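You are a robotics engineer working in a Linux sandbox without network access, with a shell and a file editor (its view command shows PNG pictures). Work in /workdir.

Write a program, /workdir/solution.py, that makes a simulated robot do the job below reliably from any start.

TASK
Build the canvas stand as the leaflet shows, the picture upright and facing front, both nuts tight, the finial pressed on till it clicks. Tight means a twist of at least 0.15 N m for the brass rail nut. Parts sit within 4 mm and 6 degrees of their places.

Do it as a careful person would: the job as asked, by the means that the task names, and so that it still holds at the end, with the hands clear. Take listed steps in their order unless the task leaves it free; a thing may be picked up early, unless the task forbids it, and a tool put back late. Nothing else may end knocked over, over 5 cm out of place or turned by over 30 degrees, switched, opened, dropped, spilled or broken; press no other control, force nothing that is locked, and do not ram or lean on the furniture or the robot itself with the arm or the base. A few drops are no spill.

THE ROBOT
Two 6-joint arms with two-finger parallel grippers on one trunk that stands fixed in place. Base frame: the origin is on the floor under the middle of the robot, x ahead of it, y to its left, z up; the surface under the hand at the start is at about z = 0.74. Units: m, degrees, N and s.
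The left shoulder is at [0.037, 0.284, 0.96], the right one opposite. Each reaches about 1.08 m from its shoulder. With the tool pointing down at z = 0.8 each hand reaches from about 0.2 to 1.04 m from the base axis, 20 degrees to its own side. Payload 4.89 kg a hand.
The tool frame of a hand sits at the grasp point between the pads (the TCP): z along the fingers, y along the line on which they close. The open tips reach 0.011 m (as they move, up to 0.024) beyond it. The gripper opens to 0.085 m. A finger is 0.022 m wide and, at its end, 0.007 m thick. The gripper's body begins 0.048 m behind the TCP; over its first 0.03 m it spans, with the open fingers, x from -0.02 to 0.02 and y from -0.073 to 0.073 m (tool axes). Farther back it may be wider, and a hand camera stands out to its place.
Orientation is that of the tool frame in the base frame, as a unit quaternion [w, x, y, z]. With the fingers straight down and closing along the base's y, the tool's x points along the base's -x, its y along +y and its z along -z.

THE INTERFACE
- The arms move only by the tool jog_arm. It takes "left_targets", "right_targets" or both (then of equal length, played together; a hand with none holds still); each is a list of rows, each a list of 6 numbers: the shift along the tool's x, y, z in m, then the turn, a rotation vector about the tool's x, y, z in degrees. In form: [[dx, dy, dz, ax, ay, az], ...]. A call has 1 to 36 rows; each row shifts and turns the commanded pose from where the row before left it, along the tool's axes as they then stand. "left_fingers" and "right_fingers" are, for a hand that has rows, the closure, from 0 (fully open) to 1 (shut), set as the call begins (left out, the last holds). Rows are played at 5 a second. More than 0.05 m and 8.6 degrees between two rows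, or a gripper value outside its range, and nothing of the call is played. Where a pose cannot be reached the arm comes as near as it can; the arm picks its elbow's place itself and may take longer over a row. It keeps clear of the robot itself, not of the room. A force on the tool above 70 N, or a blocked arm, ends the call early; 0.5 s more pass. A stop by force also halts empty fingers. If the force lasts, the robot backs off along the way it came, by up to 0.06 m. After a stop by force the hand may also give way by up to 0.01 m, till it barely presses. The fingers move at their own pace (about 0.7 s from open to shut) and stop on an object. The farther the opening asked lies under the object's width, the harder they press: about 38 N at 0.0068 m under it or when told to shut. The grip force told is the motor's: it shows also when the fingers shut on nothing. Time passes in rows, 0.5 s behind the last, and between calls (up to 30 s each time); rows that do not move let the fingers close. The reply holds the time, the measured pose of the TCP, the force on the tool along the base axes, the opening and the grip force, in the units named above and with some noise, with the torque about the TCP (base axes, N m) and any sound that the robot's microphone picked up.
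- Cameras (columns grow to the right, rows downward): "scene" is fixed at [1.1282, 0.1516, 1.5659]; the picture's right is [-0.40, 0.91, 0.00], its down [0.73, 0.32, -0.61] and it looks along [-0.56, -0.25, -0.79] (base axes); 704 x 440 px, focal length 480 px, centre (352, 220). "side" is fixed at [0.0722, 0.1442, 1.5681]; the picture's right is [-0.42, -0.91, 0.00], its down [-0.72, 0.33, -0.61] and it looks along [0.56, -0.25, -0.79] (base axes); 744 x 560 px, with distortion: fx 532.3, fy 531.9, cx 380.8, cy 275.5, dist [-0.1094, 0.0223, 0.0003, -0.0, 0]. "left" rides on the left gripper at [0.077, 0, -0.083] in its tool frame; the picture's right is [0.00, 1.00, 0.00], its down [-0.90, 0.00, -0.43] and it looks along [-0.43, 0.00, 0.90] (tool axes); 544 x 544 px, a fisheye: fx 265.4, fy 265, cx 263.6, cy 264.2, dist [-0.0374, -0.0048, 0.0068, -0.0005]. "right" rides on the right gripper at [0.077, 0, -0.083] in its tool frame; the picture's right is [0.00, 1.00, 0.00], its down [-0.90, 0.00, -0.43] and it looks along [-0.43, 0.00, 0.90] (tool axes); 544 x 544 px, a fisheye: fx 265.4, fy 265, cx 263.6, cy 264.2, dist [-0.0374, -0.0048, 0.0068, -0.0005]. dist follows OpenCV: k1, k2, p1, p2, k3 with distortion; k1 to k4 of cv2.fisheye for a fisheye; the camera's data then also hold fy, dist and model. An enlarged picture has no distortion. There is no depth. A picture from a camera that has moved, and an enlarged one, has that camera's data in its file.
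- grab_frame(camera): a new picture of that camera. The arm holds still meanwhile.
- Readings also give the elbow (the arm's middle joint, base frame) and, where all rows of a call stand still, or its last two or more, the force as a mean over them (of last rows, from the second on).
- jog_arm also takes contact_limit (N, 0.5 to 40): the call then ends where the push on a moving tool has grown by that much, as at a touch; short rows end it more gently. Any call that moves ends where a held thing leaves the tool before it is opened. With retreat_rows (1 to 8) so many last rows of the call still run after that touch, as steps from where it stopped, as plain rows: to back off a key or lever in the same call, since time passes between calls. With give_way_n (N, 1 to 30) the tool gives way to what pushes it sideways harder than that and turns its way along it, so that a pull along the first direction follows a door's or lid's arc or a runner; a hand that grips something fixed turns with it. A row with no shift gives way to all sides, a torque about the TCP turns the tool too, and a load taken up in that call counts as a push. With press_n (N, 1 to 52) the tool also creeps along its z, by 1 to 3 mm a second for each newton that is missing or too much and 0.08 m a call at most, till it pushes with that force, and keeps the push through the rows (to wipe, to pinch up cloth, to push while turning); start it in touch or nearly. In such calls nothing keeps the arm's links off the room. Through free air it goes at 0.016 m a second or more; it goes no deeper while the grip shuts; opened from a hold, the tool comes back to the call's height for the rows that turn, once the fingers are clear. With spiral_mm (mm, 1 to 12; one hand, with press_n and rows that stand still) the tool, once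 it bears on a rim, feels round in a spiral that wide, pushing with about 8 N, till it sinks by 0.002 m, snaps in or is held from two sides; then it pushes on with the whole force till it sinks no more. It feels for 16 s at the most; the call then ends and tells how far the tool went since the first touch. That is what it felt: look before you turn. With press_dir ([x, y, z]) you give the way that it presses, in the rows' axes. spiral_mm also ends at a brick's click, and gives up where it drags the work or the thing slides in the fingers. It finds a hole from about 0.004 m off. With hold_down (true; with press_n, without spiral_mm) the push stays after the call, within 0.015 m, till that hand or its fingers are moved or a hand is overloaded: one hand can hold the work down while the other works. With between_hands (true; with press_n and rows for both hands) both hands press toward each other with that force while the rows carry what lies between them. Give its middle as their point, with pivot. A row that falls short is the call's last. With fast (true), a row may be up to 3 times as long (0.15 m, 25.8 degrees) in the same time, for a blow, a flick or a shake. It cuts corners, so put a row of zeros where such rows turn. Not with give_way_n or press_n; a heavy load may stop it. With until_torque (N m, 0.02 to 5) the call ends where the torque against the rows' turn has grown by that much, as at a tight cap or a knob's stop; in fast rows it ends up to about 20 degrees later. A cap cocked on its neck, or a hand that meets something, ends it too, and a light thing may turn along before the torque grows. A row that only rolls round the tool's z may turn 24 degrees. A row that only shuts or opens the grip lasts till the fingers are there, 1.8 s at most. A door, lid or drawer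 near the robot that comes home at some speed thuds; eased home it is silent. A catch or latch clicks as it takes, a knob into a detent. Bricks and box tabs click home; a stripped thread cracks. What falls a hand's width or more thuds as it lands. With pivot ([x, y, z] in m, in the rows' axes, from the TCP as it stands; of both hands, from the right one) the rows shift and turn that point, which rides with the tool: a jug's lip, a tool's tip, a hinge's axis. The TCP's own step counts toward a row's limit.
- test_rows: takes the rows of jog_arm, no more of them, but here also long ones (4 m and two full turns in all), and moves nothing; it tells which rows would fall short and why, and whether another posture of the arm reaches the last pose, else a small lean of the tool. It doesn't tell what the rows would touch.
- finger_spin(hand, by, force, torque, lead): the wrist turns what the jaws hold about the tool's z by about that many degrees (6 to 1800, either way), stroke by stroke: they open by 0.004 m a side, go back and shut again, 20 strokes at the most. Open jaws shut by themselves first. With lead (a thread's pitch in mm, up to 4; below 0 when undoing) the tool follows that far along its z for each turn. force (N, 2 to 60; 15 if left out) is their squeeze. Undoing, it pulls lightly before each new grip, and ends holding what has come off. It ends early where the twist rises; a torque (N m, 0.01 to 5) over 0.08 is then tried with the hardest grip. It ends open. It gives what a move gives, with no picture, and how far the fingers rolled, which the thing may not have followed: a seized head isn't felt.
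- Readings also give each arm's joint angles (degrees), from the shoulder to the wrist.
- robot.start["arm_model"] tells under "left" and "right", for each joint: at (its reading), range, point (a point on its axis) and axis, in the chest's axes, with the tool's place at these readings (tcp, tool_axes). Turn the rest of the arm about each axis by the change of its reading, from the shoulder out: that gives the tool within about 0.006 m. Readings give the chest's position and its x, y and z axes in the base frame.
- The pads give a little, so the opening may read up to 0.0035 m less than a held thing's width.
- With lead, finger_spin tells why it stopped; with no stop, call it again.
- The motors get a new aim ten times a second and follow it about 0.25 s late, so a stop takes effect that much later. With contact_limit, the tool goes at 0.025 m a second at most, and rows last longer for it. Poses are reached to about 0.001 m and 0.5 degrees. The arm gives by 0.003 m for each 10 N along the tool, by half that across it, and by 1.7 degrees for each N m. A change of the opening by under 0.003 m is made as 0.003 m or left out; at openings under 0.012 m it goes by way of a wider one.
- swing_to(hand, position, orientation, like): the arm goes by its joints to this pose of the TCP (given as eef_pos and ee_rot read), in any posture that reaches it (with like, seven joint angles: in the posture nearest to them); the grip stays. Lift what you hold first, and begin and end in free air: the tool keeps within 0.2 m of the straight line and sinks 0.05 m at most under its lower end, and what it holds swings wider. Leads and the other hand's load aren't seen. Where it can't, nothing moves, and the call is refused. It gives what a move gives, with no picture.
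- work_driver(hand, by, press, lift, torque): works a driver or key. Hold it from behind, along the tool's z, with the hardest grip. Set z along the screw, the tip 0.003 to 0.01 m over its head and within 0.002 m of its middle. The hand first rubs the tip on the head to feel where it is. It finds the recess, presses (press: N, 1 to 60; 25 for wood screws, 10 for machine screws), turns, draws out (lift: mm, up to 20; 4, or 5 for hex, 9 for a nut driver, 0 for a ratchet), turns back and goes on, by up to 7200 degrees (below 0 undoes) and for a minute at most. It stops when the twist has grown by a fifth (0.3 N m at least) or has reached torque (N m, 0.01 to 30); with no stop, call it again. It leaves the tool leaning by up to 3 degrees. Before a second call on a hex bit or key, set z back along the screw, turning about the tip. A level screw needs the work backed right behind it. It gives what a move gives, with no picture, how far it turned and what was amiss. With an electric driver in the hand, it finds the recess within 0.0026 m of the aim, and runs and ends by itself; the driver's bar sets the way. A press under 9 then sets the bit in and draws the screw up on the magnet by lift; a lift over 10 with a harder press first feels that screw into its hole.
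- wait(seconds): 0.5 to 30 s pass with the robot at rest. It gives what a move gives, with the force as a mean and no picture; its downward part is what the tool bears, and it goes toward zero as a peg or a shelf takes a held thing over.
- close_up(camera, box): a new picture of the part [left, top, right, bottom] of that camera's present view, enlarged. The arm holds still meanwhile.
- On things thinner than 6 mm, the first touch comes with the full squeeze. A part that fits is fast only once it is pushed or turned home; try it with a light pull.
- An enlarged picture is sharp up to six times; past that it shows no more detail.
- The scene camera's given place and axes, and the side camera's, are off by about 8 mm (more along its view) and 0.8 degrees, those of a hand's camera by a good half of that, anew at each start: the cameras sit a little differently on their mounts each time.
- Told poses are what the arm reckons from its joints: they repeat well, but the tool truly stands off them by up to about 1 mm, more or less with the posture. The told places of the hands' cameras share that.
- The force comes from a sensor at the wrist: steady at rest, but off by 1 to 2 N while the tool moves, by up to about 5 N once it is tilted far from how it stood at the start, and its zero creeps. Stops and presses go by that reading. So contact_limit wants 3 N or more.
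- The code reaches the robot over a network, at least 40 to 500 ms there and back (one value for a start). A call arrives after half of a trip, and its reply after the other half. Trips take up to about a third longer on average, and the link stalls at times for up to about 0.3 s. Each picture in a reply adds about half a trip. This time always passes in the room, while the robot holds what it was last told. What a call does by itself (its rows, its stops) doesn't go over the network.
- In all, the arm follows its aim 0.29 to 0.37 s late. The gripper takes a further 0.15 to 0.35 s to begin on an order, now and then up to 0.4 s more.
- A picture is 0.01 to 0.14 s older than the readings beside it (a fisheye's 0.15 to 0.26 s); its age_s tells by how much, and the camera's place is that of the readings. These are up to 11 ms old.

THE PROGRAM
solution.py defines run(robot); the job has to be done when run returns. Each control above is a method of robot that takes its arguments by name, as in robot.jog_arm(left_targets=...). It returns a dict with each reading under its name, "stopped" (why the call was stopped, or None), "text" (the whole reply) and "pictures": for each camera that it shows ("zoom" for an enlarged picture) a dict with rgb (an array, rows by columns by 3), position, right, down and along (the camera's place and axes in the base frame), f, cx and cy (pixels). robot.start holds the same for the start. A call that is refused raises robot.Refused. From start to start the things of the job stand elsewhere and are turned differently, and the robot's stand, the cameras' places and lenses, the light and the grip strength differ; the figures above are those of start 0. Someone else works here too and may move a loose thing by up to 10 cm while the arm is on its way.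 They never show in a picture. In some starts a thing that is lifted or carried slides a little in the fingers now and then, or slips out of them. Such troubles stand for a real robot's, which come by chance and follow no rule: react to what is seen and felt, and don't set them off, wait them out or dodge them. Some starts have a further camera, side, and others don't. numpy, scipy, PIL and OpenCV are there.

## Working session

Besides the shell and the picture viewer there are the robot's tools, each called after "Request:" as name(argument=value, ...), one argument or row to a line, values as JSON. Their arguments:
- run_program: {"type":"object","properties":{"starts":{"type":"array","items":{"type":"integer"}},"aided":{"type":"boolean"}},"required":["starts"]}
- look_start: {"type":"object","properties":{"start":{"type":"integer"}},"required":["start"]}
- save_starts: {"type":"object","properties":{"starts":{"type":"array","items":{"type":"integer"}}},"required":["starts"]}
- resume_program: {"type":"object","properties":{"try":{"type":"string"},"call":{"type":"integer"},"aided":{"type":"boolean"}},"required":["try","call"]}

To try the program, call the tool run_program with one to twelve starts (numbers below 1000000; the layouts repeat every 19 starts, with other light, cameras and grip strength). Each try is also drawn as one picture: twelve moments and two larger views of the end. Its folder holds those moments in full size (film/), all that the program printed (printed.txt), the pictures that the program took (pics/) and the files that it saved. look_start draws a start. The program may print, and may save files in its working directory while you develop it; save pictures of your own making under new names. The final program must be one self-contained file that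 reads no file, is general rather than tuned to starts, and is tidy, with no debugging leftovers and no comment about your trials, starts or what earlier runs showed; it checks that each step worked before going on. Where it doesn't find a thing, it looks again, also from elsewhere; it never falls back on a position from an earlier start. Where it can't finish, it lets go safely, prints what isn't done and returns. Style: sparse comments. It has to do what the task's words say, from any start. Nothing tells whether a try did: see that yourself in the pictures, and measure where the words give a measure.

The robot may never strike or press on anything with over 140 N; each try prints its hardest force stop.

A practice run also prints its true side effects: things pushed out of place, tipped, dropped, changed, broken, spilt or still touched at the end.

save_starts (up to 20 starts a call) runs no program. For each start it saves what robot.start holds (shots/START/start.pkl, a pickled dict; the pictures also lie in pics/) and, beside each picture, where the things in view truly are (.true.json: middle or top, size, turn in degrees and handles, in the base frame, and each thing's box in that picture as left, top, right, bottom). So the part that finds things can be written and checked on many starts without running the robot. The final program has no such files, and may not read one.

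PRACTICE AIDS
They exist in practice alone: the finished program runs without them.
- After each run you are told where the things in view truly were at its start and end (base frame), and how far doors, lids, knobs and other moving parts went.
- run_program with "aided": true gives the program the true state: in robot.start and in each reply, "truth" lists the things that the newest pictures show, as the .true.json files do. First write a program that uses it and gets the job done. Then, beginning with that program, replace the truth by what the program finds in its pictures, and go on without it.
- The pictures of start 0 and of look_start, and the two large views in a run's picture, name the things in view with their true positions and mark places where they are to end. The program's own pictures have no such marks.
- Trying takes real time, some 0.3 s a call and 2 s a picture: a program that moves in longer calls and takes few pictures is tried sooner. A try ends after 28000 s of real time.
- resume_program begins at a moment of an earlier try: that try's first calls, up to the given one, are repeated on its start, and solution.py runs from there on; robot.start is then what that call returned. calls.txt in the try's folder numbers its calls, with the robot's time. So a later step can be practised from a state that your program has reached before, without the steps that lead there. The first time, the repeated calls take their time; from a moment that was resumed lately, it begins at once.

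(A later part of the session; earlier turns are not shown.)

```bash
cd /workdir && wc -l src/*.py dev/*.py && cat src/a_geometry.py src/b_parts.py
```

```text
  160 src/a_geometry.py
  256 src/b_parts.py
  213 src/c_arm.py
  226 src/d_vision.py
  214 src/e_cell.py
   12 dev/build.py
   12 dev/grid.py
   87 dev/hooks.py
   85 dev/lib0.py
  150 dev/meas.py
   54 dev/off.py
   15 dev/sheet.py
    6 dev/t_survey.py
    8 dev/truth.py
 1498 total
"""Builds the canvas stand. Lengths are in mm, angles in degrees, poses are 4 x 4 matrices."""
import itertools
from collections import namedtuple

import cv2
import numpy as np
from scipy.linalg import eigh
from scipy.sparse.csgraph import shortest_path
from scipy.spatial.transform import Rotation

inv, norm = np.linalg.inv, np.linalg.norm
X, Y, Z = np.eye(3)
SAME = np.eye(4)


class Trouble(Exception):
    """A step did not work."""


class Slipped(Trouble):
    """The part is not in the fingers."""


# Geometry

def unit(v):
    return v / norm(v, axis=-1, keepdims=True)


def moved(T, v):
    T = np.array(T)
    T[..., :3, 3] += v
    return T


def shift(x, y, z):
    return moved(SAME, (x, y, z))


def turn(x, y, z):
    T = np.eye(4)
    T[:3, :3] = Rotation.from_rotvec([x, y, z], degrees=True).as_matrix()
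    return T


def twist(v):
    return moved(turn(*v[3:]), v[:3])


def offset(A, B):
    """The shift and the rotation vector from A to B, in A's axes."""
    D = inv(A) @ B
    return np.r_[D[:3, 3], Rotation.from_matrix(D[:3, :3]).as_rotvec(degrees=True)]


def frame(origin, z, y):
    z = unit(np.asarray(z, float))
    x = unit(np.cross(y, z))
    return np.r_[np.c_[x, np.cross(z, x), z, origin], [[0, 0, 0, 1]]]


def carry(T, points):
    return np.asarray(points, float) @ T[:3, :3].T + T[:3, 3]


def about(axis, angles):
    c, s = np.cos(np.radians(angles)), np.sin(np.radians(angles))
    i, j = (axis + 1) % 3, (axis + 2) % 3
    R = np.tile(np.eye(3), (len(c), 1, 1))
    R[:, i, i], R[:, i, j], R[:, j, i], R[:, j, j] = c, -s, s, c
    return R


def heading(azimuth, elevation=0):
    a, e = np.radians([azimuth, elevation])
    return np.array([np.cos(a) * np.cos(e), np.sin(a) * np.cos(e), np.sin(e)])


class Solid(namedtuple('Solid', 'T half round')):
    """A box, or a cylinder along its z."""

    def at(self, T):
        return Solid(T @ self.T, self.half, self.round)

    def corners(self):
        if self.round:
            return carry(self.T, [self.half * (heading(a) + s * Z) for a in range(0, 360, 45) for s in (-1, 1)])
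        return carry(self.T, self.half * list(itertools.product((-1, 1), repeat=3)))

    def balls(self):
        r = self.half.min()
        axes = [np.linspace(r - h, h - r, 1 + int(np.ceil(2 * (h - r) / max(12, 1.3 * r)))) for h in self.half]
        inner = np.array(list(itertools.product(*axes)))
        if self.round:
            inner = inner[norm(inner[:, :2], axis=1) <= self.half[0] - r + 2]
        return np.r_[np.c_[carry(self.T, inner), np.full(len(inner), r)], np.pad(self.corners(), ((0, 0), (0, 1)))]

    def distance(self, points):
        d = np.abs((points - self.T[:3, 3]) @ self.T[:3, :3])
        if self.round:
            d = np.stack([np.hypot(d[..., 0], d[..., 1]), d[..., 2]], -1) - self.half[1:]
        else:
            d = d - self.half
        return norm(np.maximum(d, 0), axis=-1) + np.minimum(d.max(-1), 0)

    def hides(self, eye, points, grow):
        o, d, half = (eye - self.T[:3, 3]) @ self.T[:3, :3], (points - eye) @ self.T[:3, :3] + 1e-9, self.half + grow
        ends = (-half - o) / d, (half - o) / d
        enter, leave = np.minimum(*ends).max(1), np.maximum(*ends).min(1)
        if self.round:
            a = (d[:, :2] ** 2).sum(1)
            mid = -(d[:, :2] @ o[:2]) / a
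            span = np.sqrt(np.maximum(mid ** 2 - (o[:2] @ o[:2] - half[0] ** 2) / a, 0))
            enter, leave = np.maximum(enter, mid - span), np.minimum(leave, mid + span)
        return (enter < leave) & (enter < 1) & (leave > 0)


def box(xs, ys, zs, T=SAME):
    ends = np.array([xs, ys, zs], float)
    return Solid(T @ shift(*ends.mean(1)), np.abs(ends[:, 1] - ends[:, 0]) / 2, False)


def rod(a, b, r):
    a, b = np.array([a, b], float)
    return Solid(frame((a + b) / 2, b - a, [0.31, 0.87, 0.38]), np.array([r, r, norm(b - a) / 2]), True)


def clearance(solids, points, radii, cap=30.0):
    """For each row of balls, the smallest gap to the solids."""
    gaps = np.full(points.shape[:2], cap)
    low, high = points - (radii + cap)[:, None], points + (radii + cap)[:, None]
    lowest, highest = low.min(1), high.max(1)
    for solid in solids:
        span = np.abs(solid.T[:3, :3]) @ solid.half
        a, b = solid.T[:3, 3] - span, solid.T[:3, 3] + span
        rows = np.flatnonzero(((lowest < b) & (highest > a)).all(1))
        if len(rows):
            i, j = np.nonzero(((low[rows] < b) & (high[rows] > a)).all(2))
            i = rows[i]
            gaps[i, j] = np.minimum(gaps[i, j], solid.distance(points[i, j]) - radii[j])
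    return gaps.min(1)


class Body:
    """A pose relative to a parent."""

    def __init__(self, T, parent=None):
        self.T, self.parent = T, parent

    def chain(self, tools):
        parent = tools.get(self.parent, self.parent)
        links = parent.chain(tools) if parent else []
        return links + [(self, links[-1][1] @ self.T if links else self.T)]

    @property
    def pose(self):
        return self.chain({})[-1][1]

    def put(self, pose, parent):
        self.T, self.parent = inv(parent.pose) @ pose, parent
# The parts: the edges that a camera sees, their solids, how they can lie and how they can be gripped

BEAM = shift(0, 32.1, 51.7) @ turn(-10, 0, 0)
SPAN, MORTISE, PLATE = 82.0, 34.0, 16.0
PEG_LEVEL, LEDGE_LEVEL, RAIL_LEVEL, CLAMP_LEVEL, MAST_LEVEL = 52.5, 60.0, 185.0, 256.0, 287.5
ALONG_X, ALONG_Y = frame((0, 0, 0), X, Z), frame((0, 0, 0), -Y, Z)
Grip = namedtuple('Grip', 'T width cost')


def fingertip(width):
    return np.sqrt(57.5 ** 2 - (min(width, 86) / 2 - 5.5) ** 2) - 33


def rectangle(w, d, x=0, y=0):
    return [(x - w / 2, y - d / 2), (x + w / 2, y - d / 2), (x + w / 2, y + d / 2), (x - w / 2, y + d / 2)]


def circle(r, x=0, y=0, sides=16):
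    return [(x, y) + heading(a)[:2] * r / np.cos(np.pi / sides) for a in np.arange(sides) * 360 / sides]


class Shape:
    def __init__(self, name, spins=1, warm=True):
        """spins is how often the part repeats about its z, 0 for a round one."""
        self.name, self.spins, self.warm = name, spins, warm
        self.edges, self.solids, self.grips, self.rests = [], [], [], []

    def line(self, a, b, n1, n2, T=SAME, smooth=False, count=None):
        a, b = np.array([a, b], float)
        count = count or int(np.clip(norm(b - a) / 3, 1, 24))
        axes = np.array([unit(b - a), n1, n2]) @ T[:3, :3].T
        for t in (np.arange(count) + 0.7) / (count + 0.4):
            self.edges.append(np.r_[carry(T, a + (b - a) * t), axes.ravel(), smooth])

    def rim(self, outline, z, up=1, T=SAME, hole=False):
        for a, b in zip(outline, outline[1:] + outline[:1]):
            side = up * Z if hole else unit(np.array([b[1] - a[1], a[0] - b[0], 0.0]))
            self.line([*a, z], [*b, z], up * Z, side, T)

    def hole(self, outline, z0, z1, T=SAME):
        self.rim(outline, z0, -1, T, True)
        self.rim(outline, z1, 1, T, True)

    def prism(self, outline, z0, z1, T=SAME):
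        self.rim(outline, z0, -1, T)
        self.rim(outline, z1, 1, T)
        sides = unit(np.cross(np.pad(np.roll(outline, -1, 0) - outline, ((0, 0), (0, 1))), Z))
        for p, n1, n2 in zip(outline, sides, np.roll(sides, 1, 0)):
            self.line([*p, z0], [*p, z1], n1, n2, T)

    def lathe(self, profile, T=SAME):
        for (r0, z0), (r1, z1) in zip(profile, profile[1:]):
            slope = np.degrees(np.arctan2(r0 - r1, z1 - z0))
            for a in range(0, 360, 15):
                self.line(heading(a) * r0 + z0 * Z, heading(a) * r1 + z1 * Z, heading(a - 7.5, slope),
                          heading(a + 7.5, slope), T, True, int(np.clip((z1 - z0) / 3, 1, 6)))

    def drum(self, r, z0, z1, T=SAME):
        self.lathe([(r, z0), (r, z1)], T)
        sides = 16 if r < 10 else 24
        self.rim(circle(r, sides=sides), z0, -1, T)
        self.rim(circle(r, sides=sides), z1, 1, T)
        self.solids.append(rod(z0 * Z, z1 * Z, r).at(T))

    def grip(self, point, across, down, width, tilts, cost=0.0):
        """The fingers come along down, tilted about across, and reach as far as point."""
        for tilt, side in itertools.product(tilts, (1, -1)):
            T = frame(point, down, across) @ turn(0, tilt, 0)
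            corner = -11 * np.clip(tilt / 30, -1, 1)
            rise = (11 - abs(corner)) * abs(np.sin(np.radians(tilt)))
            T = moved(T @ shift(-corner, 0, -fingertip(width)), -rise * np.asarray(down)) @ turn(0, 0, 90 - 90 * side)
            self.grips.append(Grip(T, width, cost(T) if callable(cost) else cost + abs(tilt) / 45))

    def finish(self, *ups):
        self.edges = np.array(self.edges)
        inside = np.min([s.distance(self.edges[:, :3]) for s in self.solids], 0) < -1
        self.edges = np.random.default_rng(0).permutation(self.edges[~inside])
        self.balls = np.concatenate([s.balls() for s in self.solids])
        self.corners = np.concatenate([s.corners() for s in self.solids])
        self.middle = (self.corners.min(0) + self.corners.max(0)) / 2
        self.radius = norm(self.corners - self.middle, axis=1).max()
        for up in ups:
            T = inv(frame(self.middle, up, Y if abs(up[1]) < 0.5 else Z))
            self.rests.append(shift(0, 0, -carry(T, self.corners)[:, 2].min()) @ T)
        return self


def foot_shape():
    s = Shape('foot')
    s.rim(rectangle(215.6, 179.4), 15.2)
    s.prism(rectangle(204, 33.5), -38, 0, BEAM)
    for x, w, d in ((-SPAN, 18.4, 14.4), (0, 22.5, 12.5), (SPAN, 18.4, 14.4)):
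        s.rim(rectangle(w, d, x), 0, 1, BEAM, True)
    s.rim(circle(30.3, 0, -56.1, 32), 24)
    s.rim(circle(24.5, 0, -56.1, 32), 24, hole=True)
    s.solids = [box((-108, 108), (-90, 90), (0, PLATE)), box((-102, 102), (-16.75, 16.75), (-38, 0), BEAM),
                rod((0, -56.1, PLATE), (0, -56.1, 24), 30.3)]
    return s.finish(Z)


def bar_shape(name, w, d, taper, level, neck, pin, top, holds):
    s = Shape(name, 2)
    s.prism([(-w, 2), (w, 2), (w, taper), (neck, level), (-neck, level), (-w, taper)], -d, d, ALONG_Y)
    s.rim(rectangle(2 * w - 4, 2 * d - 4), 0, -1)
    s.lathe([(pin, level + 1), (pin, top - 2)])
    s.rim(circle(pin - 1, sides=8), top)
    s.solids = [box((-w, w), (-d, d), (2, taper)), box((-neck, neck), (-d, d), (taper - 2, level)),
                box((2 - w, w - 2), (2 - d, d - 2), (0, 4)), rod(level * Z, top * Z, pin)]
    for (across, down, width, depth), side, (k, z) in itertools.product(
            ((X, Y, 2 * w, d), (Y, X, 2 * d, w)), (1, -1), enumerate(holds)):
        # The camera should look toward the end that goes in.
        s.grip(z * Z + side * down * (depth - 2), across, side * down, width, (0, 15, -15, 30, -30, 45, -45),
               lambda T: 0.25 * k + 0.8 * (T[2, 0] > 0) + 1.5 * abs(T[2, 2] + 0.5))
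    return s


def upright_shape():
    s = bar_shape('upright', 9, 7, 176.5, RAIL_LEVEL, 5.5, 2.9, 210, (110, 135, 90, 160))
    s.hole(circle(3.22, 0, PEG_LEVEL, 8), -7, 7, ALONG_Y)
    return s.finish(Y, X)


def mast_shape():
    return bar_shape('mast', 11, 6, 280.5, MAST_LEVEL, 7.25, 3.5, 298, (222, 240, 260, 150, 100)).finish(Y, X)


def peg_shape():
    s = Shape('peg', 0)
    s.drum(7.5, 0, 18)
    s.lathe([(3, 19), (3, 34.5)])
    s.rim(circle(1.8, sides=8), 37)
    s.solids.append(rod(18 * Z, 37 * Z, 3))
    for a in range(0, 360, 30):
        side, across = heading(a), heading(a + 90)
        for tilt in (55, 47):
            s.grip(1.3 * Z + side * (6.2 - 22 * np.cos(np.radians(tilt))), across, -Z, 15, [-tilt])
            s.grip(6.2 * side + (16.5 - 22 * np.cos(np.radians(tilt))) * Z, across, side, 15, [-tilt])
        s.grip(6.2 * side + 9 * Z, across, side, 15, [0])
        s.grip(4 * Z, across, -Z, 15, [0])
    return s.finish(Z, X)


def ledge_shape():
    s = Shape('ledge')
    s.prism([(-41, 0), (16, 0), (16, 16), (-34.5, 16), (-34.5, 23), (-41, 23)], -104, 104, ALONG_X)
    for x, w, d in ((-SPAN, 19.2, 15.2), (0, 23.2, 13.2), (SPAN, 19.2, 15.2)):
        s.hole(rectangle(w, d, x), 0, 16)
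    s.solids = [box((-104, 104), (-41, 16), (0, 16)), box((-104, 104), (-41, -34.5), (14, 23))]
    for x in (0, 20, -20):
        s.grip((x, -37.75, 16.6), Y, -Z, 6.5, [0], 0.5 + abs(x) / 30)
        s.grip((x, -12.5, 3), Y, -Z, 57, (0, 20, -20), abs(x) / 30)
    return s.finish(Z)


def rail_shape():
    s = Shape('rail', 2)
    s.prism(rectangle(200, 28), 0, 14)
    for outline in (circle(3.6, -SPAN, 0, 8), rectangle(23, 13.1), circle(3.6, SPAN, 0, 8)):
        s.hole(outline, 0, 14)
    s.solids = [box((-100, 100), (-14, 14), (0, 14))]
    for x in (0, 25, -25, 50, -50):
        s.grip((x, 0, 2), Y, -Z, 28, (0, 15, -15, 30, -30, 45, -45), abs(x) / 40)
    return s.finish(Z)


def nut_shape():
    s = Shape('nut', 0)
    s.drum(13.25, 3.6, 15)
    s.lathe([(10, 0), (10, 3.6)])
    s.hole(circle(3.25, sides=12), 0, 15)
    s.solids.append(rod(0 * Z, 4 * Z, 10))
    for a in range(0, 180, 15):
        s.grip(4 * Z, heading(a), -Z, 26.3, [0])
        s.grip(3 * Z, heading(a), -Z, 26.3, (20, -20, 40, -40))
    return s.finish(Z)


def canvas_shape():
    s = Shape('canvas')
    s.prism(rectangle(130, 16), 0, 180)
    s.solids = [box((-65, 65), (-8, 8), (0, 180))]
    for x in (36, -36, 46, -46):
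        s.grip((x, 0, 157), Y, -Z, 16, (0, 20, -20, 40, -40), abs(x) / 40)
    s.finish(Z)
    s.rests[0] = shift(0, 0, 8) @ s.rests[0]
    return s


def block_shape():
    s = Shape('block')
    s.solids = [box((-40, 40), (-35, 35), (0, 8)), box((-40, 40), (9, 22), (8, 32)), box((-40, 40), (-22, -9), (8, 32))]
    s.rim(rectangle(80, 70), 8)
    return s.finish(Z)


def clamp_shape():
    s = Shape('clamp')
    s.prism([(-41, -7), (-35, -7), (-35, 0), (9, 0), (9, -7), (15, -7), (15, 18), (-41, 18)], -26, 26, ALONG_X)
    s.hole(rectangle(23.2, 13.2), 0, 18)
    s.solids = [box((-26, 26), (-41, 15), (0, 18)), box((-26, 26), (-41, -35), (-7, 2)), box((-26, 26), (9, 15), (-7, 2))]
    s.grip((0, -6, 3), X, -Z, 52, (0, 15, -15, 30, -30))
    s.grip((0, -13, 0), Y, -Z, 56, (0, 15, -15, 30, -30), 0.3)
    return s.finish(Z)


def pot_shape():
    s = Shape('pot', 0, False)
    s.drum(22.5, 0, 50)
    s.rim(circle(20.5, sides=24), 50, hole=True)
    for a in range(0, 180, 20):
        s.grip(20 * Z, heading(a), -Z, 45, (0, 20, -20, 40, -40))
    return s.finish(Z)


def finial_shape():
    s = Shape('finial', 0)
    s.lathe([(12.2, 0), (12.2, 16), (11, 20), (8, 23.5)])
    s.rim(circle(12.2, sides=24), 0, -1)
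    s.solids = [rod(0 * Z, 16 * Z, 12.2), rod(12 * Z, 23.5 * Z, 8)]
    for a in range(0, 180, 15):
        s.grip(3 * Z, heading(a), -Z, 24.2, (0, 20, -20, 40, -40))
    return s.finish(Z)


def leaflet_shape():
    s = Shape('leaflet')
    board = shift(0, -96.5, 0) @ turn(62, 0, 0)
    s.rim(rectangle(420, 300, 0, 150), 0, 1, board)
    s.solids = [box((-210, 210), (0, 300), (-40, 0), board), box((-210, 210), (30, 96.5), (0, 235))]
    s.finish(Z)
    s.rests[0] = SAME
    return s


SHAPES = {s.name: s for s in (foot_shape(), leaflet_shape(), canvas_shape(), block_shape(), ledge_shape(), mast_shape(),
                              rail_shape(), upright_shape(), clamp_shape(), pot_shape(), nut_shape(), finial_shape(),
                              peg_shape())}


class Thing(Body):
    def __init__(self, shape, T, parent):
        super().__init__(T, parent)
        self.shape, self.seat = shape, None
        self.settle()

    def settle(self):
        """Notes how the part lies: its upward direction, and the height of its middle."""
        self.up, self.level = self.T[2, :3], carry(self.T, self.shape.middle)[2]

    def solids(self, pose=None):
        pose = self.pose if pose is None else pose
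        return [s.at(pose) for s in self.shape.solids]

    @property
    def middle(self):
        return carry(self.pose, self.shape.middle)
```

```bash
cd /workdir && cat src/c_arm.py src/d_vision.py
```

```text
# The arms: kinematics, clearance, routes and moves

DOWN = np.diag([-1.0, 1, -1])
MOUNT = frame((76.8, 0, -83), heading(180, 64.5), -heading(0, 25.5))
JOINT_RANGE = np.array([[-120, 120], [-70, 105], [10, 158], [-58, 265], [12, 168], [-170, 170]])
JOINT_LEVER = np.array([12, 12, 8, 5, 5, 3])
LINK_RADII = np.array([62, 58, 62, 48, 42, 42, 42])


def gripper(width):
    """The hand's solids in the tool frame, the camera last."""
    w, tip, solids = width / 2, fingertip(width), []
    for s in (1, -1):
        solids += [box((-11, 11), (s * w, s * (w + 7)), (tip - 37.5, tip)),
                   box((-7.5, 7.5), (s * (w + 7), s * (w + 13.5)), (tip - 43, tip - 7))]
        root, heel, knee = (w + 7, tip - 43), (w + 26, tip - 49), (58, -65 - width / 4)
        for a, b, wide, thick in ((root, heel, 13.5, 7), (heel, knee, 13.5, 9), (knee, (30, -92), 13.5, 9),
                                  (root, (13, -80), 19.5, 7)):
            a, b = np.array([(0, s * a[0], a[1]), (0, s * b[0], b[1])])
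            solids.append(box((-wide, wide), (-thick, thick), (-3, norm(b - a) + 3), frame(a, b - a, np.cross(b - a, X))))
    return solids + [box((-21, 21), (-23, 23), (-88, -48)), box((-21, 21), (-44, 44), (-112, -71)),
                     rod(-205 * Z, -102 * Z, 40), box((-58, -25), (-19, 19), (-124, -82)),
                     box((28, 72), (-13, 13), (-130, -106)), box((65, 103), (-14, 14), (-117, -82))]


class Arm(Body):
    def __init__(self, cell, name, side):
        super().__init__(SAME)
        self.cell, self.name, self.side = cell, name, side
        self.lens = Body(MOUNT, self)
        self.fisheye = cell.robot.start['pictures'][name]
        self.held, self.grasp, self.trim = None, None, SAME
        self.base = np.array([60.0, 420 * side, 960])
        self.read(cell.robot.start)
        self.rest = self.solve(frame((400, 480 * side, 1230), -Z, Y))[0]

    def read(self, reply):
        w, x, y, z = reply[self.name + '_ee_rot']
        self.T = shift(*np.multiply(reply[self.name + '_eef_pos'], 1000))
        self.T[:3, :3] = Rotation.from_quat([x, y, z, w]).as_matrix()
        self.T = self.T @ self.trim
        self.q = np.delete(reply[self.name + '_joint angles'], 2)
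        self.width = reply[self.name + '_gripper_width'] * 1000
        self.squeeze = reply[self.name + '_grasp_force']
        self.force = np.array(reply[self.name + '_ft_force'])

    def posture(self, q):
        """The tool poses and the ends of the links for rows of joint angles."""
        q, s = np.atleast_2d(q), self.side
        pan = about(2, -s * q[:, 0])
        out = s * pan[:, :, 1]
        elbow = self.base + 425 * (pan @ about(1, q[:, 1]))[:, :, 2]
        wrist = elbow + 392 * (pan @ about(1, q[:, 1] + q[:, 2]))[:, :, 2]
        F = pan @ about(1, q[:, 1] + q[:, 2] - q[:, 3])
        knuckle = wrist - 134 * out
        hand = knuckle + 100 * F[:, :, 0]
        T = np.tile(SAME, (len(q), 1, 1))
        T[:, :3, :3] = F @ about(0, s * (q[:, 4] - 90)) @ about(2, s * q[:, 5]) @ DOWN
        z = T[:, :3, 2]
        T[:, :3, 3] = hand + 242 * z
        links = [(self.base - 165 * out, self.base + out), (self.base - 138 * out, elbow - 138 * out),
                 (elbow - 165 * out, elbow + 15 * out), (elbow, wrist), (wrist + 25 * out, knuckle),
                 (knuckle - 25 * F[:, :, 0], hand), (hand - 30 * z, hand + 40 * z)]
        return T, np.moveaxis(np.array(links), 2, 0)

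    def solve(self, T):
        """Rows of joint angles for tool poses, NaN where there are none."""
        T, s = np.reshape(T, (-1, 4, 4)), self.side
        hand = T[:, :3, 3] - 242 * T[:, :3, 2] - self.base
        with np.errstate(invalid='ignore'):
            pan = np.degrees(np.arctan2(hand[:, 1], hand[:, 0]) + np.arcsin(s * 134 / norm(hand[:, :2], axis=1)))
            back = about(2, -pan)
            R, hand = back @ T[:, :3, :3] @ DOWN, (back @ hand[:, :, None])[:, :, 0]
            pitch = np.arctan2(R[:, 0, 2], R[:, 2, 2])
            x, z = hand[:, 0] - 100 * np.cos(pitch), hand[:, 2] + 100 * np.sin(pitch)
            bend = np.arccos((x ** 2 + z ** 2 - 425 ** 2 - 392 ** 2) / (2 * 425 * 392))
            lean = np.arctan2(x, z) - np.arctan2(392 * np.sin(bend), 425 + 392 * np.cos(bend))
            q = np.c_[-s * pan, np.degrees(np.c_[lean, bend, lean + bend - pitch,
                                                 np.pi / 2 - s * np.arcsin(np.clip(R[:, 1, 2], -1, 1)),
                                                 s * np.arctan2(R[:, 1, 0], R[:, 1, 1])])]
            q[:, 3] = (q[:, 3] + 77) % 360 - 77
            q[~((q >= JOINT_RANGE[:, 0]) & (q <= JOINT_RANGE[:, 1])).all(1)] = np.nan
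        return q

    def solids(self, q=None, width=None):
        T, links = self.posture(self.q if q is None else q)
        rods = [rod(a - 0.7 * r * unit(b - a), b + 0.7 * r * unit(b - a), r) for (a, b), r in zip(links[0], LINK_RADII)]
        return rods + [s.at(self.T if q is None else T[0]) for s in gripper(self.width if width is None else width)]

    def outline(self, width, load=None):
        """Balls that fill the hand, and the load given as (shape, pose in the hand)."""
        balls = [s.balls() for s in gripper(width)]
        if load:
            balls.append(np.c_[carry(load[1], load[0].balls[:, :3]), load[0].balls[:, 3]])
        return np.concatenate(balls)

    def room(self, q, balls, solids):
        """The gap to the solids, less a reserve for the links; far below zero for rows without a posture."""
        q = np.atleast_2d(q)
        gaps, ok = np.full(len(q), -99.0), np.isfinite(q).all(1)
        if not ok.any():
            return gaps
        T, links = self.posture(q[ok])
        hand = balls[:, :3] @ T[:, :3, :3].transpose(0, 2, 1) + T[:, None, :3, 3]
        spots = [(k, t) for k, n in enumerate((0, 12, 5, 12, 6, 5, 4)) for t in np.linspace(0, 1, n)]
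        k, t = np.array(spots).T
        k = k.astype(int)
        arm = links[:, k, 0] + t[:, None] * (links[:, k, 1] - links[:, k, 0])
        gap = clearance(solids, np.concatenate([hand, arm], 1), np.r_[balls[:, 3], LINK_RADII[k] + 10])
        for k in range(4):
            a, d = links[:, k, :1], links[:, k, 1:] - links[:, k, :1]
            rel = hand[:, ::3] - a
            rel -= d * np.clip((rel * d).sum(2, keepdims=True) / (d * d).sum(2, keepdims=True), 0, 1)
            gap = np.minimum(gap, (norm(rel, axis=2) - balls[::3, 3]).min(1) - LINK_RADII[k] - 15)
        gaps[ok] = gap
        return gaps

    def effort(self, q):
        """Grows near the ends of the joints' ranges."""
        spare = np.minimum(q - JOINT_RANGE[:, 0], JOINT_RANGE[:, 1] - q)
        return (np.maximum(1 - spare / 18, 0) ** 2).sum(-1)

    def route(self, goal, margin=20):
        balls = self.outline(self.width, self.held and (self.held.shape, self.held.T))
        solids = self.cell.obstacles(self.held) + self.cell.other(self).solids()
        ends = np.array([self.q, goal])
        slack = self.room(ends, balls, solids)

        def free(q):
            away = norm((q[:, None] - ends) * JOINT_LEVER, axis=2)
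            return self.room(q, balls, solids) >= np.minimum((slack - 2 + 0.08 * away).min(1), margin)

        def between(a, b):
            return np.linspace(a, b, 2 + int(norm((b - a) * JOINT_LEVER) / 12))

        lifted = self.solve([moved(T, up * Z) @ shift(0, 0, -back) for T in self.posture(ends)[0]
                             for up in (0, 50, 130, 250) for back in (0, 60, 150) if up or back])
        rng = np.random.default_rng(0)
        for count in (0, 30, 150):
            mix = rng.dirichlet((0.6, 0.6, 0.6), count) @ np.r_[ends, [self.rest]]
            nodes = np.r_[lifted, [self.rest], np.clip(mix + rng.normal(0, 18, mix.shape), *JOINT_RANGE.T)]
            nodes = np.r_[ends, nodes[free(nodes)]]
            p = self.posture(nodes)[0][:, :3, 3]
            steps = np.abs(nodes[:, None] - nodes)
            cost = np.maximum(norm(p[:, None] - p, axis=2) / 42, steps.max(2) / 8) + steps.sum(2) / 60 + 1.5
            proven = set()
            for _ in range(60 + 2 * count):
                before = shortest_path(cost, indices=1, return_predecessors=True)[1]
                if before[0] < 0:
                    break
                path = [0]
                while path[-1] != 1:
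                    path.append(before[path[-1]])
                for i, j in zip(path, path[1:]):
                    if (i, j) not in proven and not free(between(nodes[i], nodes[j])).all():
                        cost[i, j] = cost[j, i] = 0
                        break
                    proven.add((i, j))
                else:
                    return [between(nodes[i], nodes[j]) for i, j in zip(path, path[1:])]
        raise Trouble('no free way for the %s arm' % self.name)

    def call(self, tool, **arguments):
        reply = self.cell.call(tool, **arguments)
        if self.held and (self.width < self.grasp.width - 4.5 or self.squeeze < 4):
            self.held.put(self.held.pose, self.cell.table)
            self.held = None
            raise Slipped('the part left the fingers')
        return reply

    def play(self, poses, **options):
        """Goes through the poses, a row each, and tells whether it was stopped."""
        rows = [(offset(a, b) * np.repeat([0.001, 1], 3)).tolist() for a, b in zip([self.T] + poses, poses)]
        return any(self.call('jog_arm', **{self.name + '_targets': rows[i:i + 36]}, **options)['stopped']
                   for i in range(0, len(rows), 36))

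    def line(self, goal, step=25, settle=0, **options):
        v = offset(self.T, goal)
        count = int(np.ceil(max(norm(v[:3]) / step, norm(v[3:]) / min(7, step / 2), 1)))
        return self.play([self.T @ twist(v * k / count) for k in range(1, count + 1)] + [goal] * settle, **options)

    def travel(self, q, settle=2):
        for _ in range(4):
            if np.abs(self.q - q).max() < 1.5:
                return
            poses = []
            for leg in self.route(q):
                fine = self.posture(np.linspace(leg[0], leg[-1], 2 * len(leg)))[0]
                last = poses[-1] if poses else self.T
                for T, ahead in zip(fine, fine[1:]):
                    v = offset(last, ahead)
                    if norm(v[:3]) > 46 or norm(v[3:]) > 8.3:
                        poses.append(last := T)
                poses += [fine[-1]] * 2
            self.play(poses + poses[-1:] * (settle - 1))
        if np.abs(self.q - q).max() > 3:
            raise Trouble('the %s arm did not get where it was sent' % self.name)

    def window(self, points):
        """The box of the fisheye picture whose enlargement shows the points."""
        p = carry(inv(self.lens.pose), points)
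        xy = np.clip(p[:, :2] / np.maximum(p[:, 2:], 0.3 * norm(p[:, :2], axis=1, keepdims=True)), -1.4, 1.4)
        half = np.clip(np.ptp(xy, axis=0).max() / 2, 0.18, 1.1)
        middle = np.clip((xy.min(0) + xy.max(0)) / 2, half - 1.4, 1.4 - half)
        corners, c = middle + half * np.array([[[-1, -1], [-1, 1], [1, -1], [1, 1]]]), self.fisheye
        K = np.array([[c['f'], 0, c['cx']], [0, c['fy'], c['cy']], [0, 0, 1]])
        u, v = cv2.fisheye.distortPoints(corners, K, np.array(c['dist'], float))[0].T
        edges = u[:2].max(), v[::2].max(), u[2:].min(), v[1::2].min()
        return [int(np.clip(e, 0, size)) for e, size in zip(edges, 2 * c['rgb'].shape[1::-1])]

    def fingers(self, width):
        closure = float(np.clip(1 - width / 85.5, 0, 1))
        self.call('jog_arm', **{self.name + '_targets': [[0] * 6], self.name + '_fingers': closure})
# Vision: the parts' edges are matched to enlarged pictures of the hand cameras

COOL = -0.05
Match = namedtuple('Match', 'points across miss weight good')
Score = namedtuple('Score', 'share worst count')


def facing(edges, eye):
    """Which edge samples show from the eye, given in the part's frame; also for rows of eyes."""
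    far = norm(eye - edges[:, :3].mean(0), axis=-1, keepdims=True)
    f1, f2 = (eye @ n.T - (n * edges[:, :3]).sum(1) for n in (edges[:, 6:9], edges[:, 9:12]))
    return np.where(edges[:, 12] > 0, (f1 > 0) != (f2 > 0), np.maximum(f1, f2) > 0.15 * far)


def hidden(eye, points, solids, grow):
    out = np.zeros(len(points), bool)
    if len(points):
        middle = points.mean(0)
        spread, ray = norm(points - middle, axis=1).max(), middle - eye
        for solid in solids:
            rel = solid.T[:3, 3] - eye
            if norm(rel - ray * np.clip(rel @ ray / (ray @ ray), 0, 1)) < spread + norm(solid.half) + 2:
                out |= solid.hides(eye, points, grow)
    return out


class View:
    def __init__(self, arm, picture, tools, hands):
        """tools maps each arm to its tool pose at that moment, and hands lists the robot's solids."""
        self.arm, self.tools, self.hands = arm, tools, hands
        self.told = frame(np.multiply(picture['position'], 1000), picture['along'], picture['down']) @ inv(MOUNT)
        tools[arm].T = self.told
        self.f, self.centre = picture['f'], np.array([picture['cx'], picture['cy']]) - 0.5
        self.rgb = cv2.GaussianBlur(np.asarray(picture['rgb'], np.float32), (0, 0), 1.0)
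        self.size = np.array(self.rgb.shape[1::-1])
        self.slopes = [cv2.Sobel(self.rgb, cv2.CV_32F, *d, scale=1 / 8) for d in ((1, 0), (0, 1))]
        self.faint = 0.8 + 2.2 * np.median(norm(self.slopes[0][::3, ::3], axis=2))

    @property
    def camera(self):
        return self.tools[self.arm].T @ self.arm.lens.T

    def project(self, points):
        p = carry(inv(self.camera), points)
        return self.centre + self.f * p[..., :2] / np.maximum(p[..., 2:], 1e-3)

    def inside(self, uv, border=0):
        return ((uv >= border) & (uv <= self.size - 1 - border)).all(-1)

    def sample(self, image, points, outside=0):
        uv = self.project(points)
        u, v = np.moveaxis(np.clip(uv + 0.5, 0, self.size - 1).astype(int), -1, 0)
        return np.where(self.inside(uv), image[v, u], outside)

    def warmth(self):
        r, b = self.rgb[..., 0], self.rgb[..., 2]
        return (r - b) / (r + b + 10)

    def visible(self, thing, around):
        T, eye = thing.chain(self.tools)[-1][1], self.camera[:3, 3]
        edges = thing.shape.edges[facing(thing.shape.edges, carry(inv(T), eye))]
        edges = edges[self.inside(self.project(carry(T, edges[:, :3])), 6)]
        points = carry(T, edges[:, :3])
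        others = [s for t in around if t is not thing for s in t.solids(t.chain(self.tools)[-1][1])]
        return edges[~(hidden(eye, points, thing.solids(T), -0.6) | hidden(eye, points, others, 0.3)
                       | hidden(eye, points, self.hands, 1.5))]

    def match(self, T, edges, reach):
        """For each edge sample, the nearest like edge in the picture within reach."""
        points = carry(T, edges[:, :3])
        along = edges[:, 3:6] @ T[:3, :3].T
        across = unit(np.cross(points - self.camera[:3, 3], along))
        uv = self.project(points)
        tangent = unit(self.project(points + 0.1 * along) - uv)
        normal = tangent[:, ::-1] * [1, -1]
        scale = 10 * ((self.project(points + 0.1 * across) - uv) * normal).sum(1)
        span = np.maximum(reach * np.abs(scale), 2.5)[:, None]
        pitch = np.maximum(span / 16, 0.5)
        steps = np.arange(-17, 18) * pitch
        grid = (uv[:, None] + steps[..., None] * normal[:, None]).astype(np.float32)
        gx, gy = (sum(cv2.remap(g, grid + k * tangent[:, None].astype(np.float32), None, cv2.INTER_LINEAR)
                      for k in (-1.5, 0, 1.5)) / 3 for g in self.slopes)
        nx, ny = normal.T[:, :, None, None]
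        strength, skew = norm(gx * nx + gy * ny, axis=2), norm(gy * nx - gx * ny, axis=2)
        a, b, c = strength[:, :-2], strength[:, 1:-1], strength[:, 2:]
        steps = steps[:, 1:-1]
        peak = (b >= a) & (b > c) & (b > self.faint) & (b > 1.6 * skew[:, 1:-1]) & (np.abs(steps) <= span)
        appeal = peak * np.sqrt(np.minimum(b, 12 * self.faint)) * np.exp(-1.2 * (steps / span) ** 2)
        best = np.arange(len(edges)), appeal.argmax(1)
        a, b, c, found = a[best], b[best], c[best], peak[best]
        miss = (steps[best] + 0.5 * pitch[:, 0] * (a - c) / np.minimum(a - 2 * b + c, -1e-6)) * found / scale
        weight = found * np.minimum(b / (3 * self.faint), 1) / (0.3 ** 2 + (0.6 / scale) ** 2)
        return Match(points, across, miss, weight, found & (np.abs(miss) < np.hypot(0.5, 1.0 / scale)))

    def prepare(self, known):
        """Maps the distance to the edges, by direction, that the known things don't account for."""
        gx, gy = self.slopes
        xx, yy, xy = (gx * gx).sum(2), (gy * gy).sum(2), (gx * gy).sum(2)
        angle, strength = 0.5 * np.arctan2(2 * xy, xx - yy), np.sqrt(np.hypot(xx - yy, 2 * xy))
        parts = [np.int16(40 * strength * f(angle)) for f in (np.cos, np.sin)]
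        edges = cv2.Canny(*parts, 50 * self.faint, 80 * self.faint, L2gradient=True)
        self.covered, eye = np.zeros(edges.shape, np.uint8), self.camera[:3, 3]
        covers = list(self.hands)
        for thing in known:
            T = thing.chain(self.tools)[-1][1]
            covers += thing.solids(T)[thing.shape.name == 'foot':]
            shown = self.visible(thing, ())
            ends = [self.project(carry(T, shown[:, :3] + s * shown[:, 3:6])) for s in (-5, 5)]
            cv2.polylines(edges, list(np.stack(ends, 1).round().astype(np.int32)), False, 0, 5)
        for solid in covers:
            if ((solid.corners() - eye) @ self.camera[:3, 2]).min() > 8:
                corners = np.clip(self.project(solid.corners()), -9999, 9999).round().astype(np.int32)
                cv2.fillConvexPoly(self.covered, cv2.convexHull(corners), 1)
        self.covered = cv2.dilate(self.covered, np.ones((3, 3))) > 0
        self.warm = cv2.dilate(np.uint8((self.warmth() > COOL) & ~self.covered), np.ones((3, 3)))
        sector = np.degrees(angle) + 90
        self.field = np.array([cv2.distanceTransform(
            np.uint8((edges == 0) | self.covered | (np.abs((sector - 22.5 * k + 90) % 180 - 90) > 20)), cv2.DIST_L2, 3)
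            for k in range(8)])
        self.field[:, self.covered] = -1

    def rate(self, edges, poses, tolerance):
        """For each pose, about the share of the edges that the picture bears out."""
        edges, M = edges.astype(np.float32), (inv(self.camera) @ poses)[:, :3].astype(np.float32)
        p, t = M[:, :, :3] @ edges[:, :3].T + M[:, :, 3:], M[:, :, :3] @ edges[:, 3:6].T
        depth = np.maximum(p[:, 2], 1)
        x, y = p[:, 0] / depth, p[:, 1] / depth
        sector = np.rint(np.arctan2(t[:, 1] - y * t[:, 2], t[:, 0] - x * t[:, 2]) * (8 / np.pi)).astype(np.int32) % 8
        u, v = (np.rint(c + self.f * w).astype(np.int32) for c, w in zip(self.centre.tolist(), (x, y)))
        gap = self.field[sector, np.clip(v, 0, self.size[1] - 1), np.clip(u, 0, self.size[0] - 1)]
        unknown = (gap < 0) | (u < 0) | (v < 0) | (u >= self.size[0]) | (v >= self.size[1])
        worth = np.where(unknown, 0.2, np.maximum(1 - gap * depth / (self.f * tolerance), 0))
        shown = facing(edges, -(M[:, None, :, 3] @ M[:, :, :3])[:, 0])
        return (worth * shown).sum(1) / (shown.sum(1) + 1)

    def best(self, edges, poses, tolerance, keep):
        rating = np.concatenate([self.rate(edges, poses[i:i + 1000], tolerance) for i in range(0, len(poses), 1000)])
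        order = np.argsort(-rating)[:keep]
        return poses[order], rating[order]

    def search(self, shape, rest, spots, pitch):
        """The likeliest poses, with their ratings, of a part that lies like rest on one of the spots."""
        upward = np.maximum(shape.edges[:, 6:9] @ rest[2, :3], shape.edges[:, 9:12] @ rest[2, :3])
        edges = shape.edges[(upward > 0.3) | (shape.edges[:, 12] > 0)]
        core = carry(rest, shape.balls[shape.balls[:, 3] > 0, :3])
        core = core[np.linspace(0, len(core) - 1, min(len(core), 12)).astype(int)]
        middle = carry(rest, shape.middle)
        spots = spots[self.inside(self.project(spots + middle))]
        steps = 1 if not shape.spins and abs(rest[2, 2]) > 0.99 else 4 * int(np.clip(shape.radius / pitch, 6, 45))
        poses = []
        for yaw in np.arange(steps) * 360 / steps:
            R, places = turn(0, 0, yaw), spots
            if shape.warm:
                misses = np.zeros(len(places))
                for point in carry(R, core):
                    misses += 1 - self.sample(self.warm, places + point, 0.5)
                    keep = misses <= 0.25 * len(core)
                    places, misses = places[keep], misses[keep]
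            if len(places):
                tried = moved(np.tile(R @ rest, (len(places), 1, 1)), places)
                poses.append(self.best(edges[:40 if shape.spins else 150], tried, 2 * pitch, 5000 // steps)[0])
        return list(zip(*self.best(edges, np.concatenate(poses), 1.3 * pitch, 300))) if poses else []


class Knob:
    """Lets a fit move a body about a pivot; sigma holds the likely shifts and turns along the pivot's axes."""

    def __init__(self, body, sigma, pivot=SAME, start=None):
        self.body, self.sigma, self.pivot = body, np.maximum(sigma, 1e-3), pivot
        self.start = body.T if start is None else start

    def value(self):
        return offset(self.start @ self.pivot, self.body.T @ self.pivot)

    def add(self, v):
        self.body.T = self.body.T @ self.pivot @ twist(v) @ inv(self.pivot)


def lying(thing, play=8, lift=0.5, tilt=0.1):
    """The knob of a part on a level top."""
    T, middle = thing.T, carry(thing.T, thing.shape.middle)
    spin = 0 if not thing.shape.spins and abs(T[2, 2]) > 0.9 else np.degrees(play / thing.shape.radius)
    up = thing.up
    axis = np.cross(T[:3, :3] @ up, Z)
    level = shift(*middle[:2], thing.level) @ turn(*np.degrees(axis)) @ shift(*-middle) @ T
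    return Knob(thing, [play, play, lift, tilt, tilt, spin], inv(T) @ shift(*middle), level)


def fit(views, things, knobs, around, reaches=(4, 3, 2, 1.3, 0.9, 0.9)):
    """Turns the knobs till the things' edges lie on the pictures' edges, and scores each thing."""
    columns = {k.body: (slice(6 * i, 6 * i + 6), k) for i, k in enumerate(knobs)}
    sigma = np.concatenate([k.sigma for k in knobs])
    for n, reach in enumerate(reaches):
        if n % 3 == 0:
            shown = [(v, t, v.visible(t, around)) for v in views for t in things]
        blocks = []
        for view, thing, edges in shown:
            if len(edges) < 3:
                continue
            m = view.match(thing.chain(view.tools)[-1][1], edges, reach)
            J = np.zeros((len(edges), len(sigma)))
            for sign, body in ((1, thing), (-1, view.arm.lens)):
                for link, T in body.chain(view.tools):
                    if link in columns:
                        F = T @ columns[link][1].pivot
                        spin = np.radians(np.cross(m.points - F[:3, 3], m.across))
                        J[:, columns[link][0]] += sign * np.c_[m.across @ F[:3, :3], spin @ F[:3, :3]]
            blocks.append((J, m.miss, m.weight, m.good, np.full(len(J), things.index(thing))))
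        if not blocks:
            return {thing: Score(0, 0, 0) for thing in things}
        J, miss, weight, good, owner = map(np.concatenate, zip(*blocks))
        prior, change = np.concatenate([k.value() for k in knobs]), np.zeros(len(sigma))
        for width in (0.7, 0.5, 0.4, 0.3, 0.3):
            w = weight / (1 + ((miss - J @ change) / (width * max(reach, 1.5))) ** 2) ** 2
            change = np.linalg.solve(J.T @ (J * w[:, None]) + np.diag(sigma ** -2), J.T @ (w * miss) - prior / sigma ** 2)
        for where, knob in columns.values():
            knob.add(change[where])
    scores = {}
    for i, thing in enumerate(things):
        mine, worst = owner == i, 1.0
        if thing in columns and (columns[thing][1].sigma > 1.4).any():
            where, knob = columns[thing]
            A = (J[mine, where] * knob.sigma / knob.sigma[:3].max())[:, knob.sigma > 1.4]
            worst = eigh(A[good[mine]].T @ A[good[mine]], A.T @ A + 0.3 * np.eye(A.shape[1]), eigvals_only=True)[0]
        scores[thing] = Score(good[mine].sum() / (mine.sum() + 8), worst, good[mine].sum())
    return scores
```

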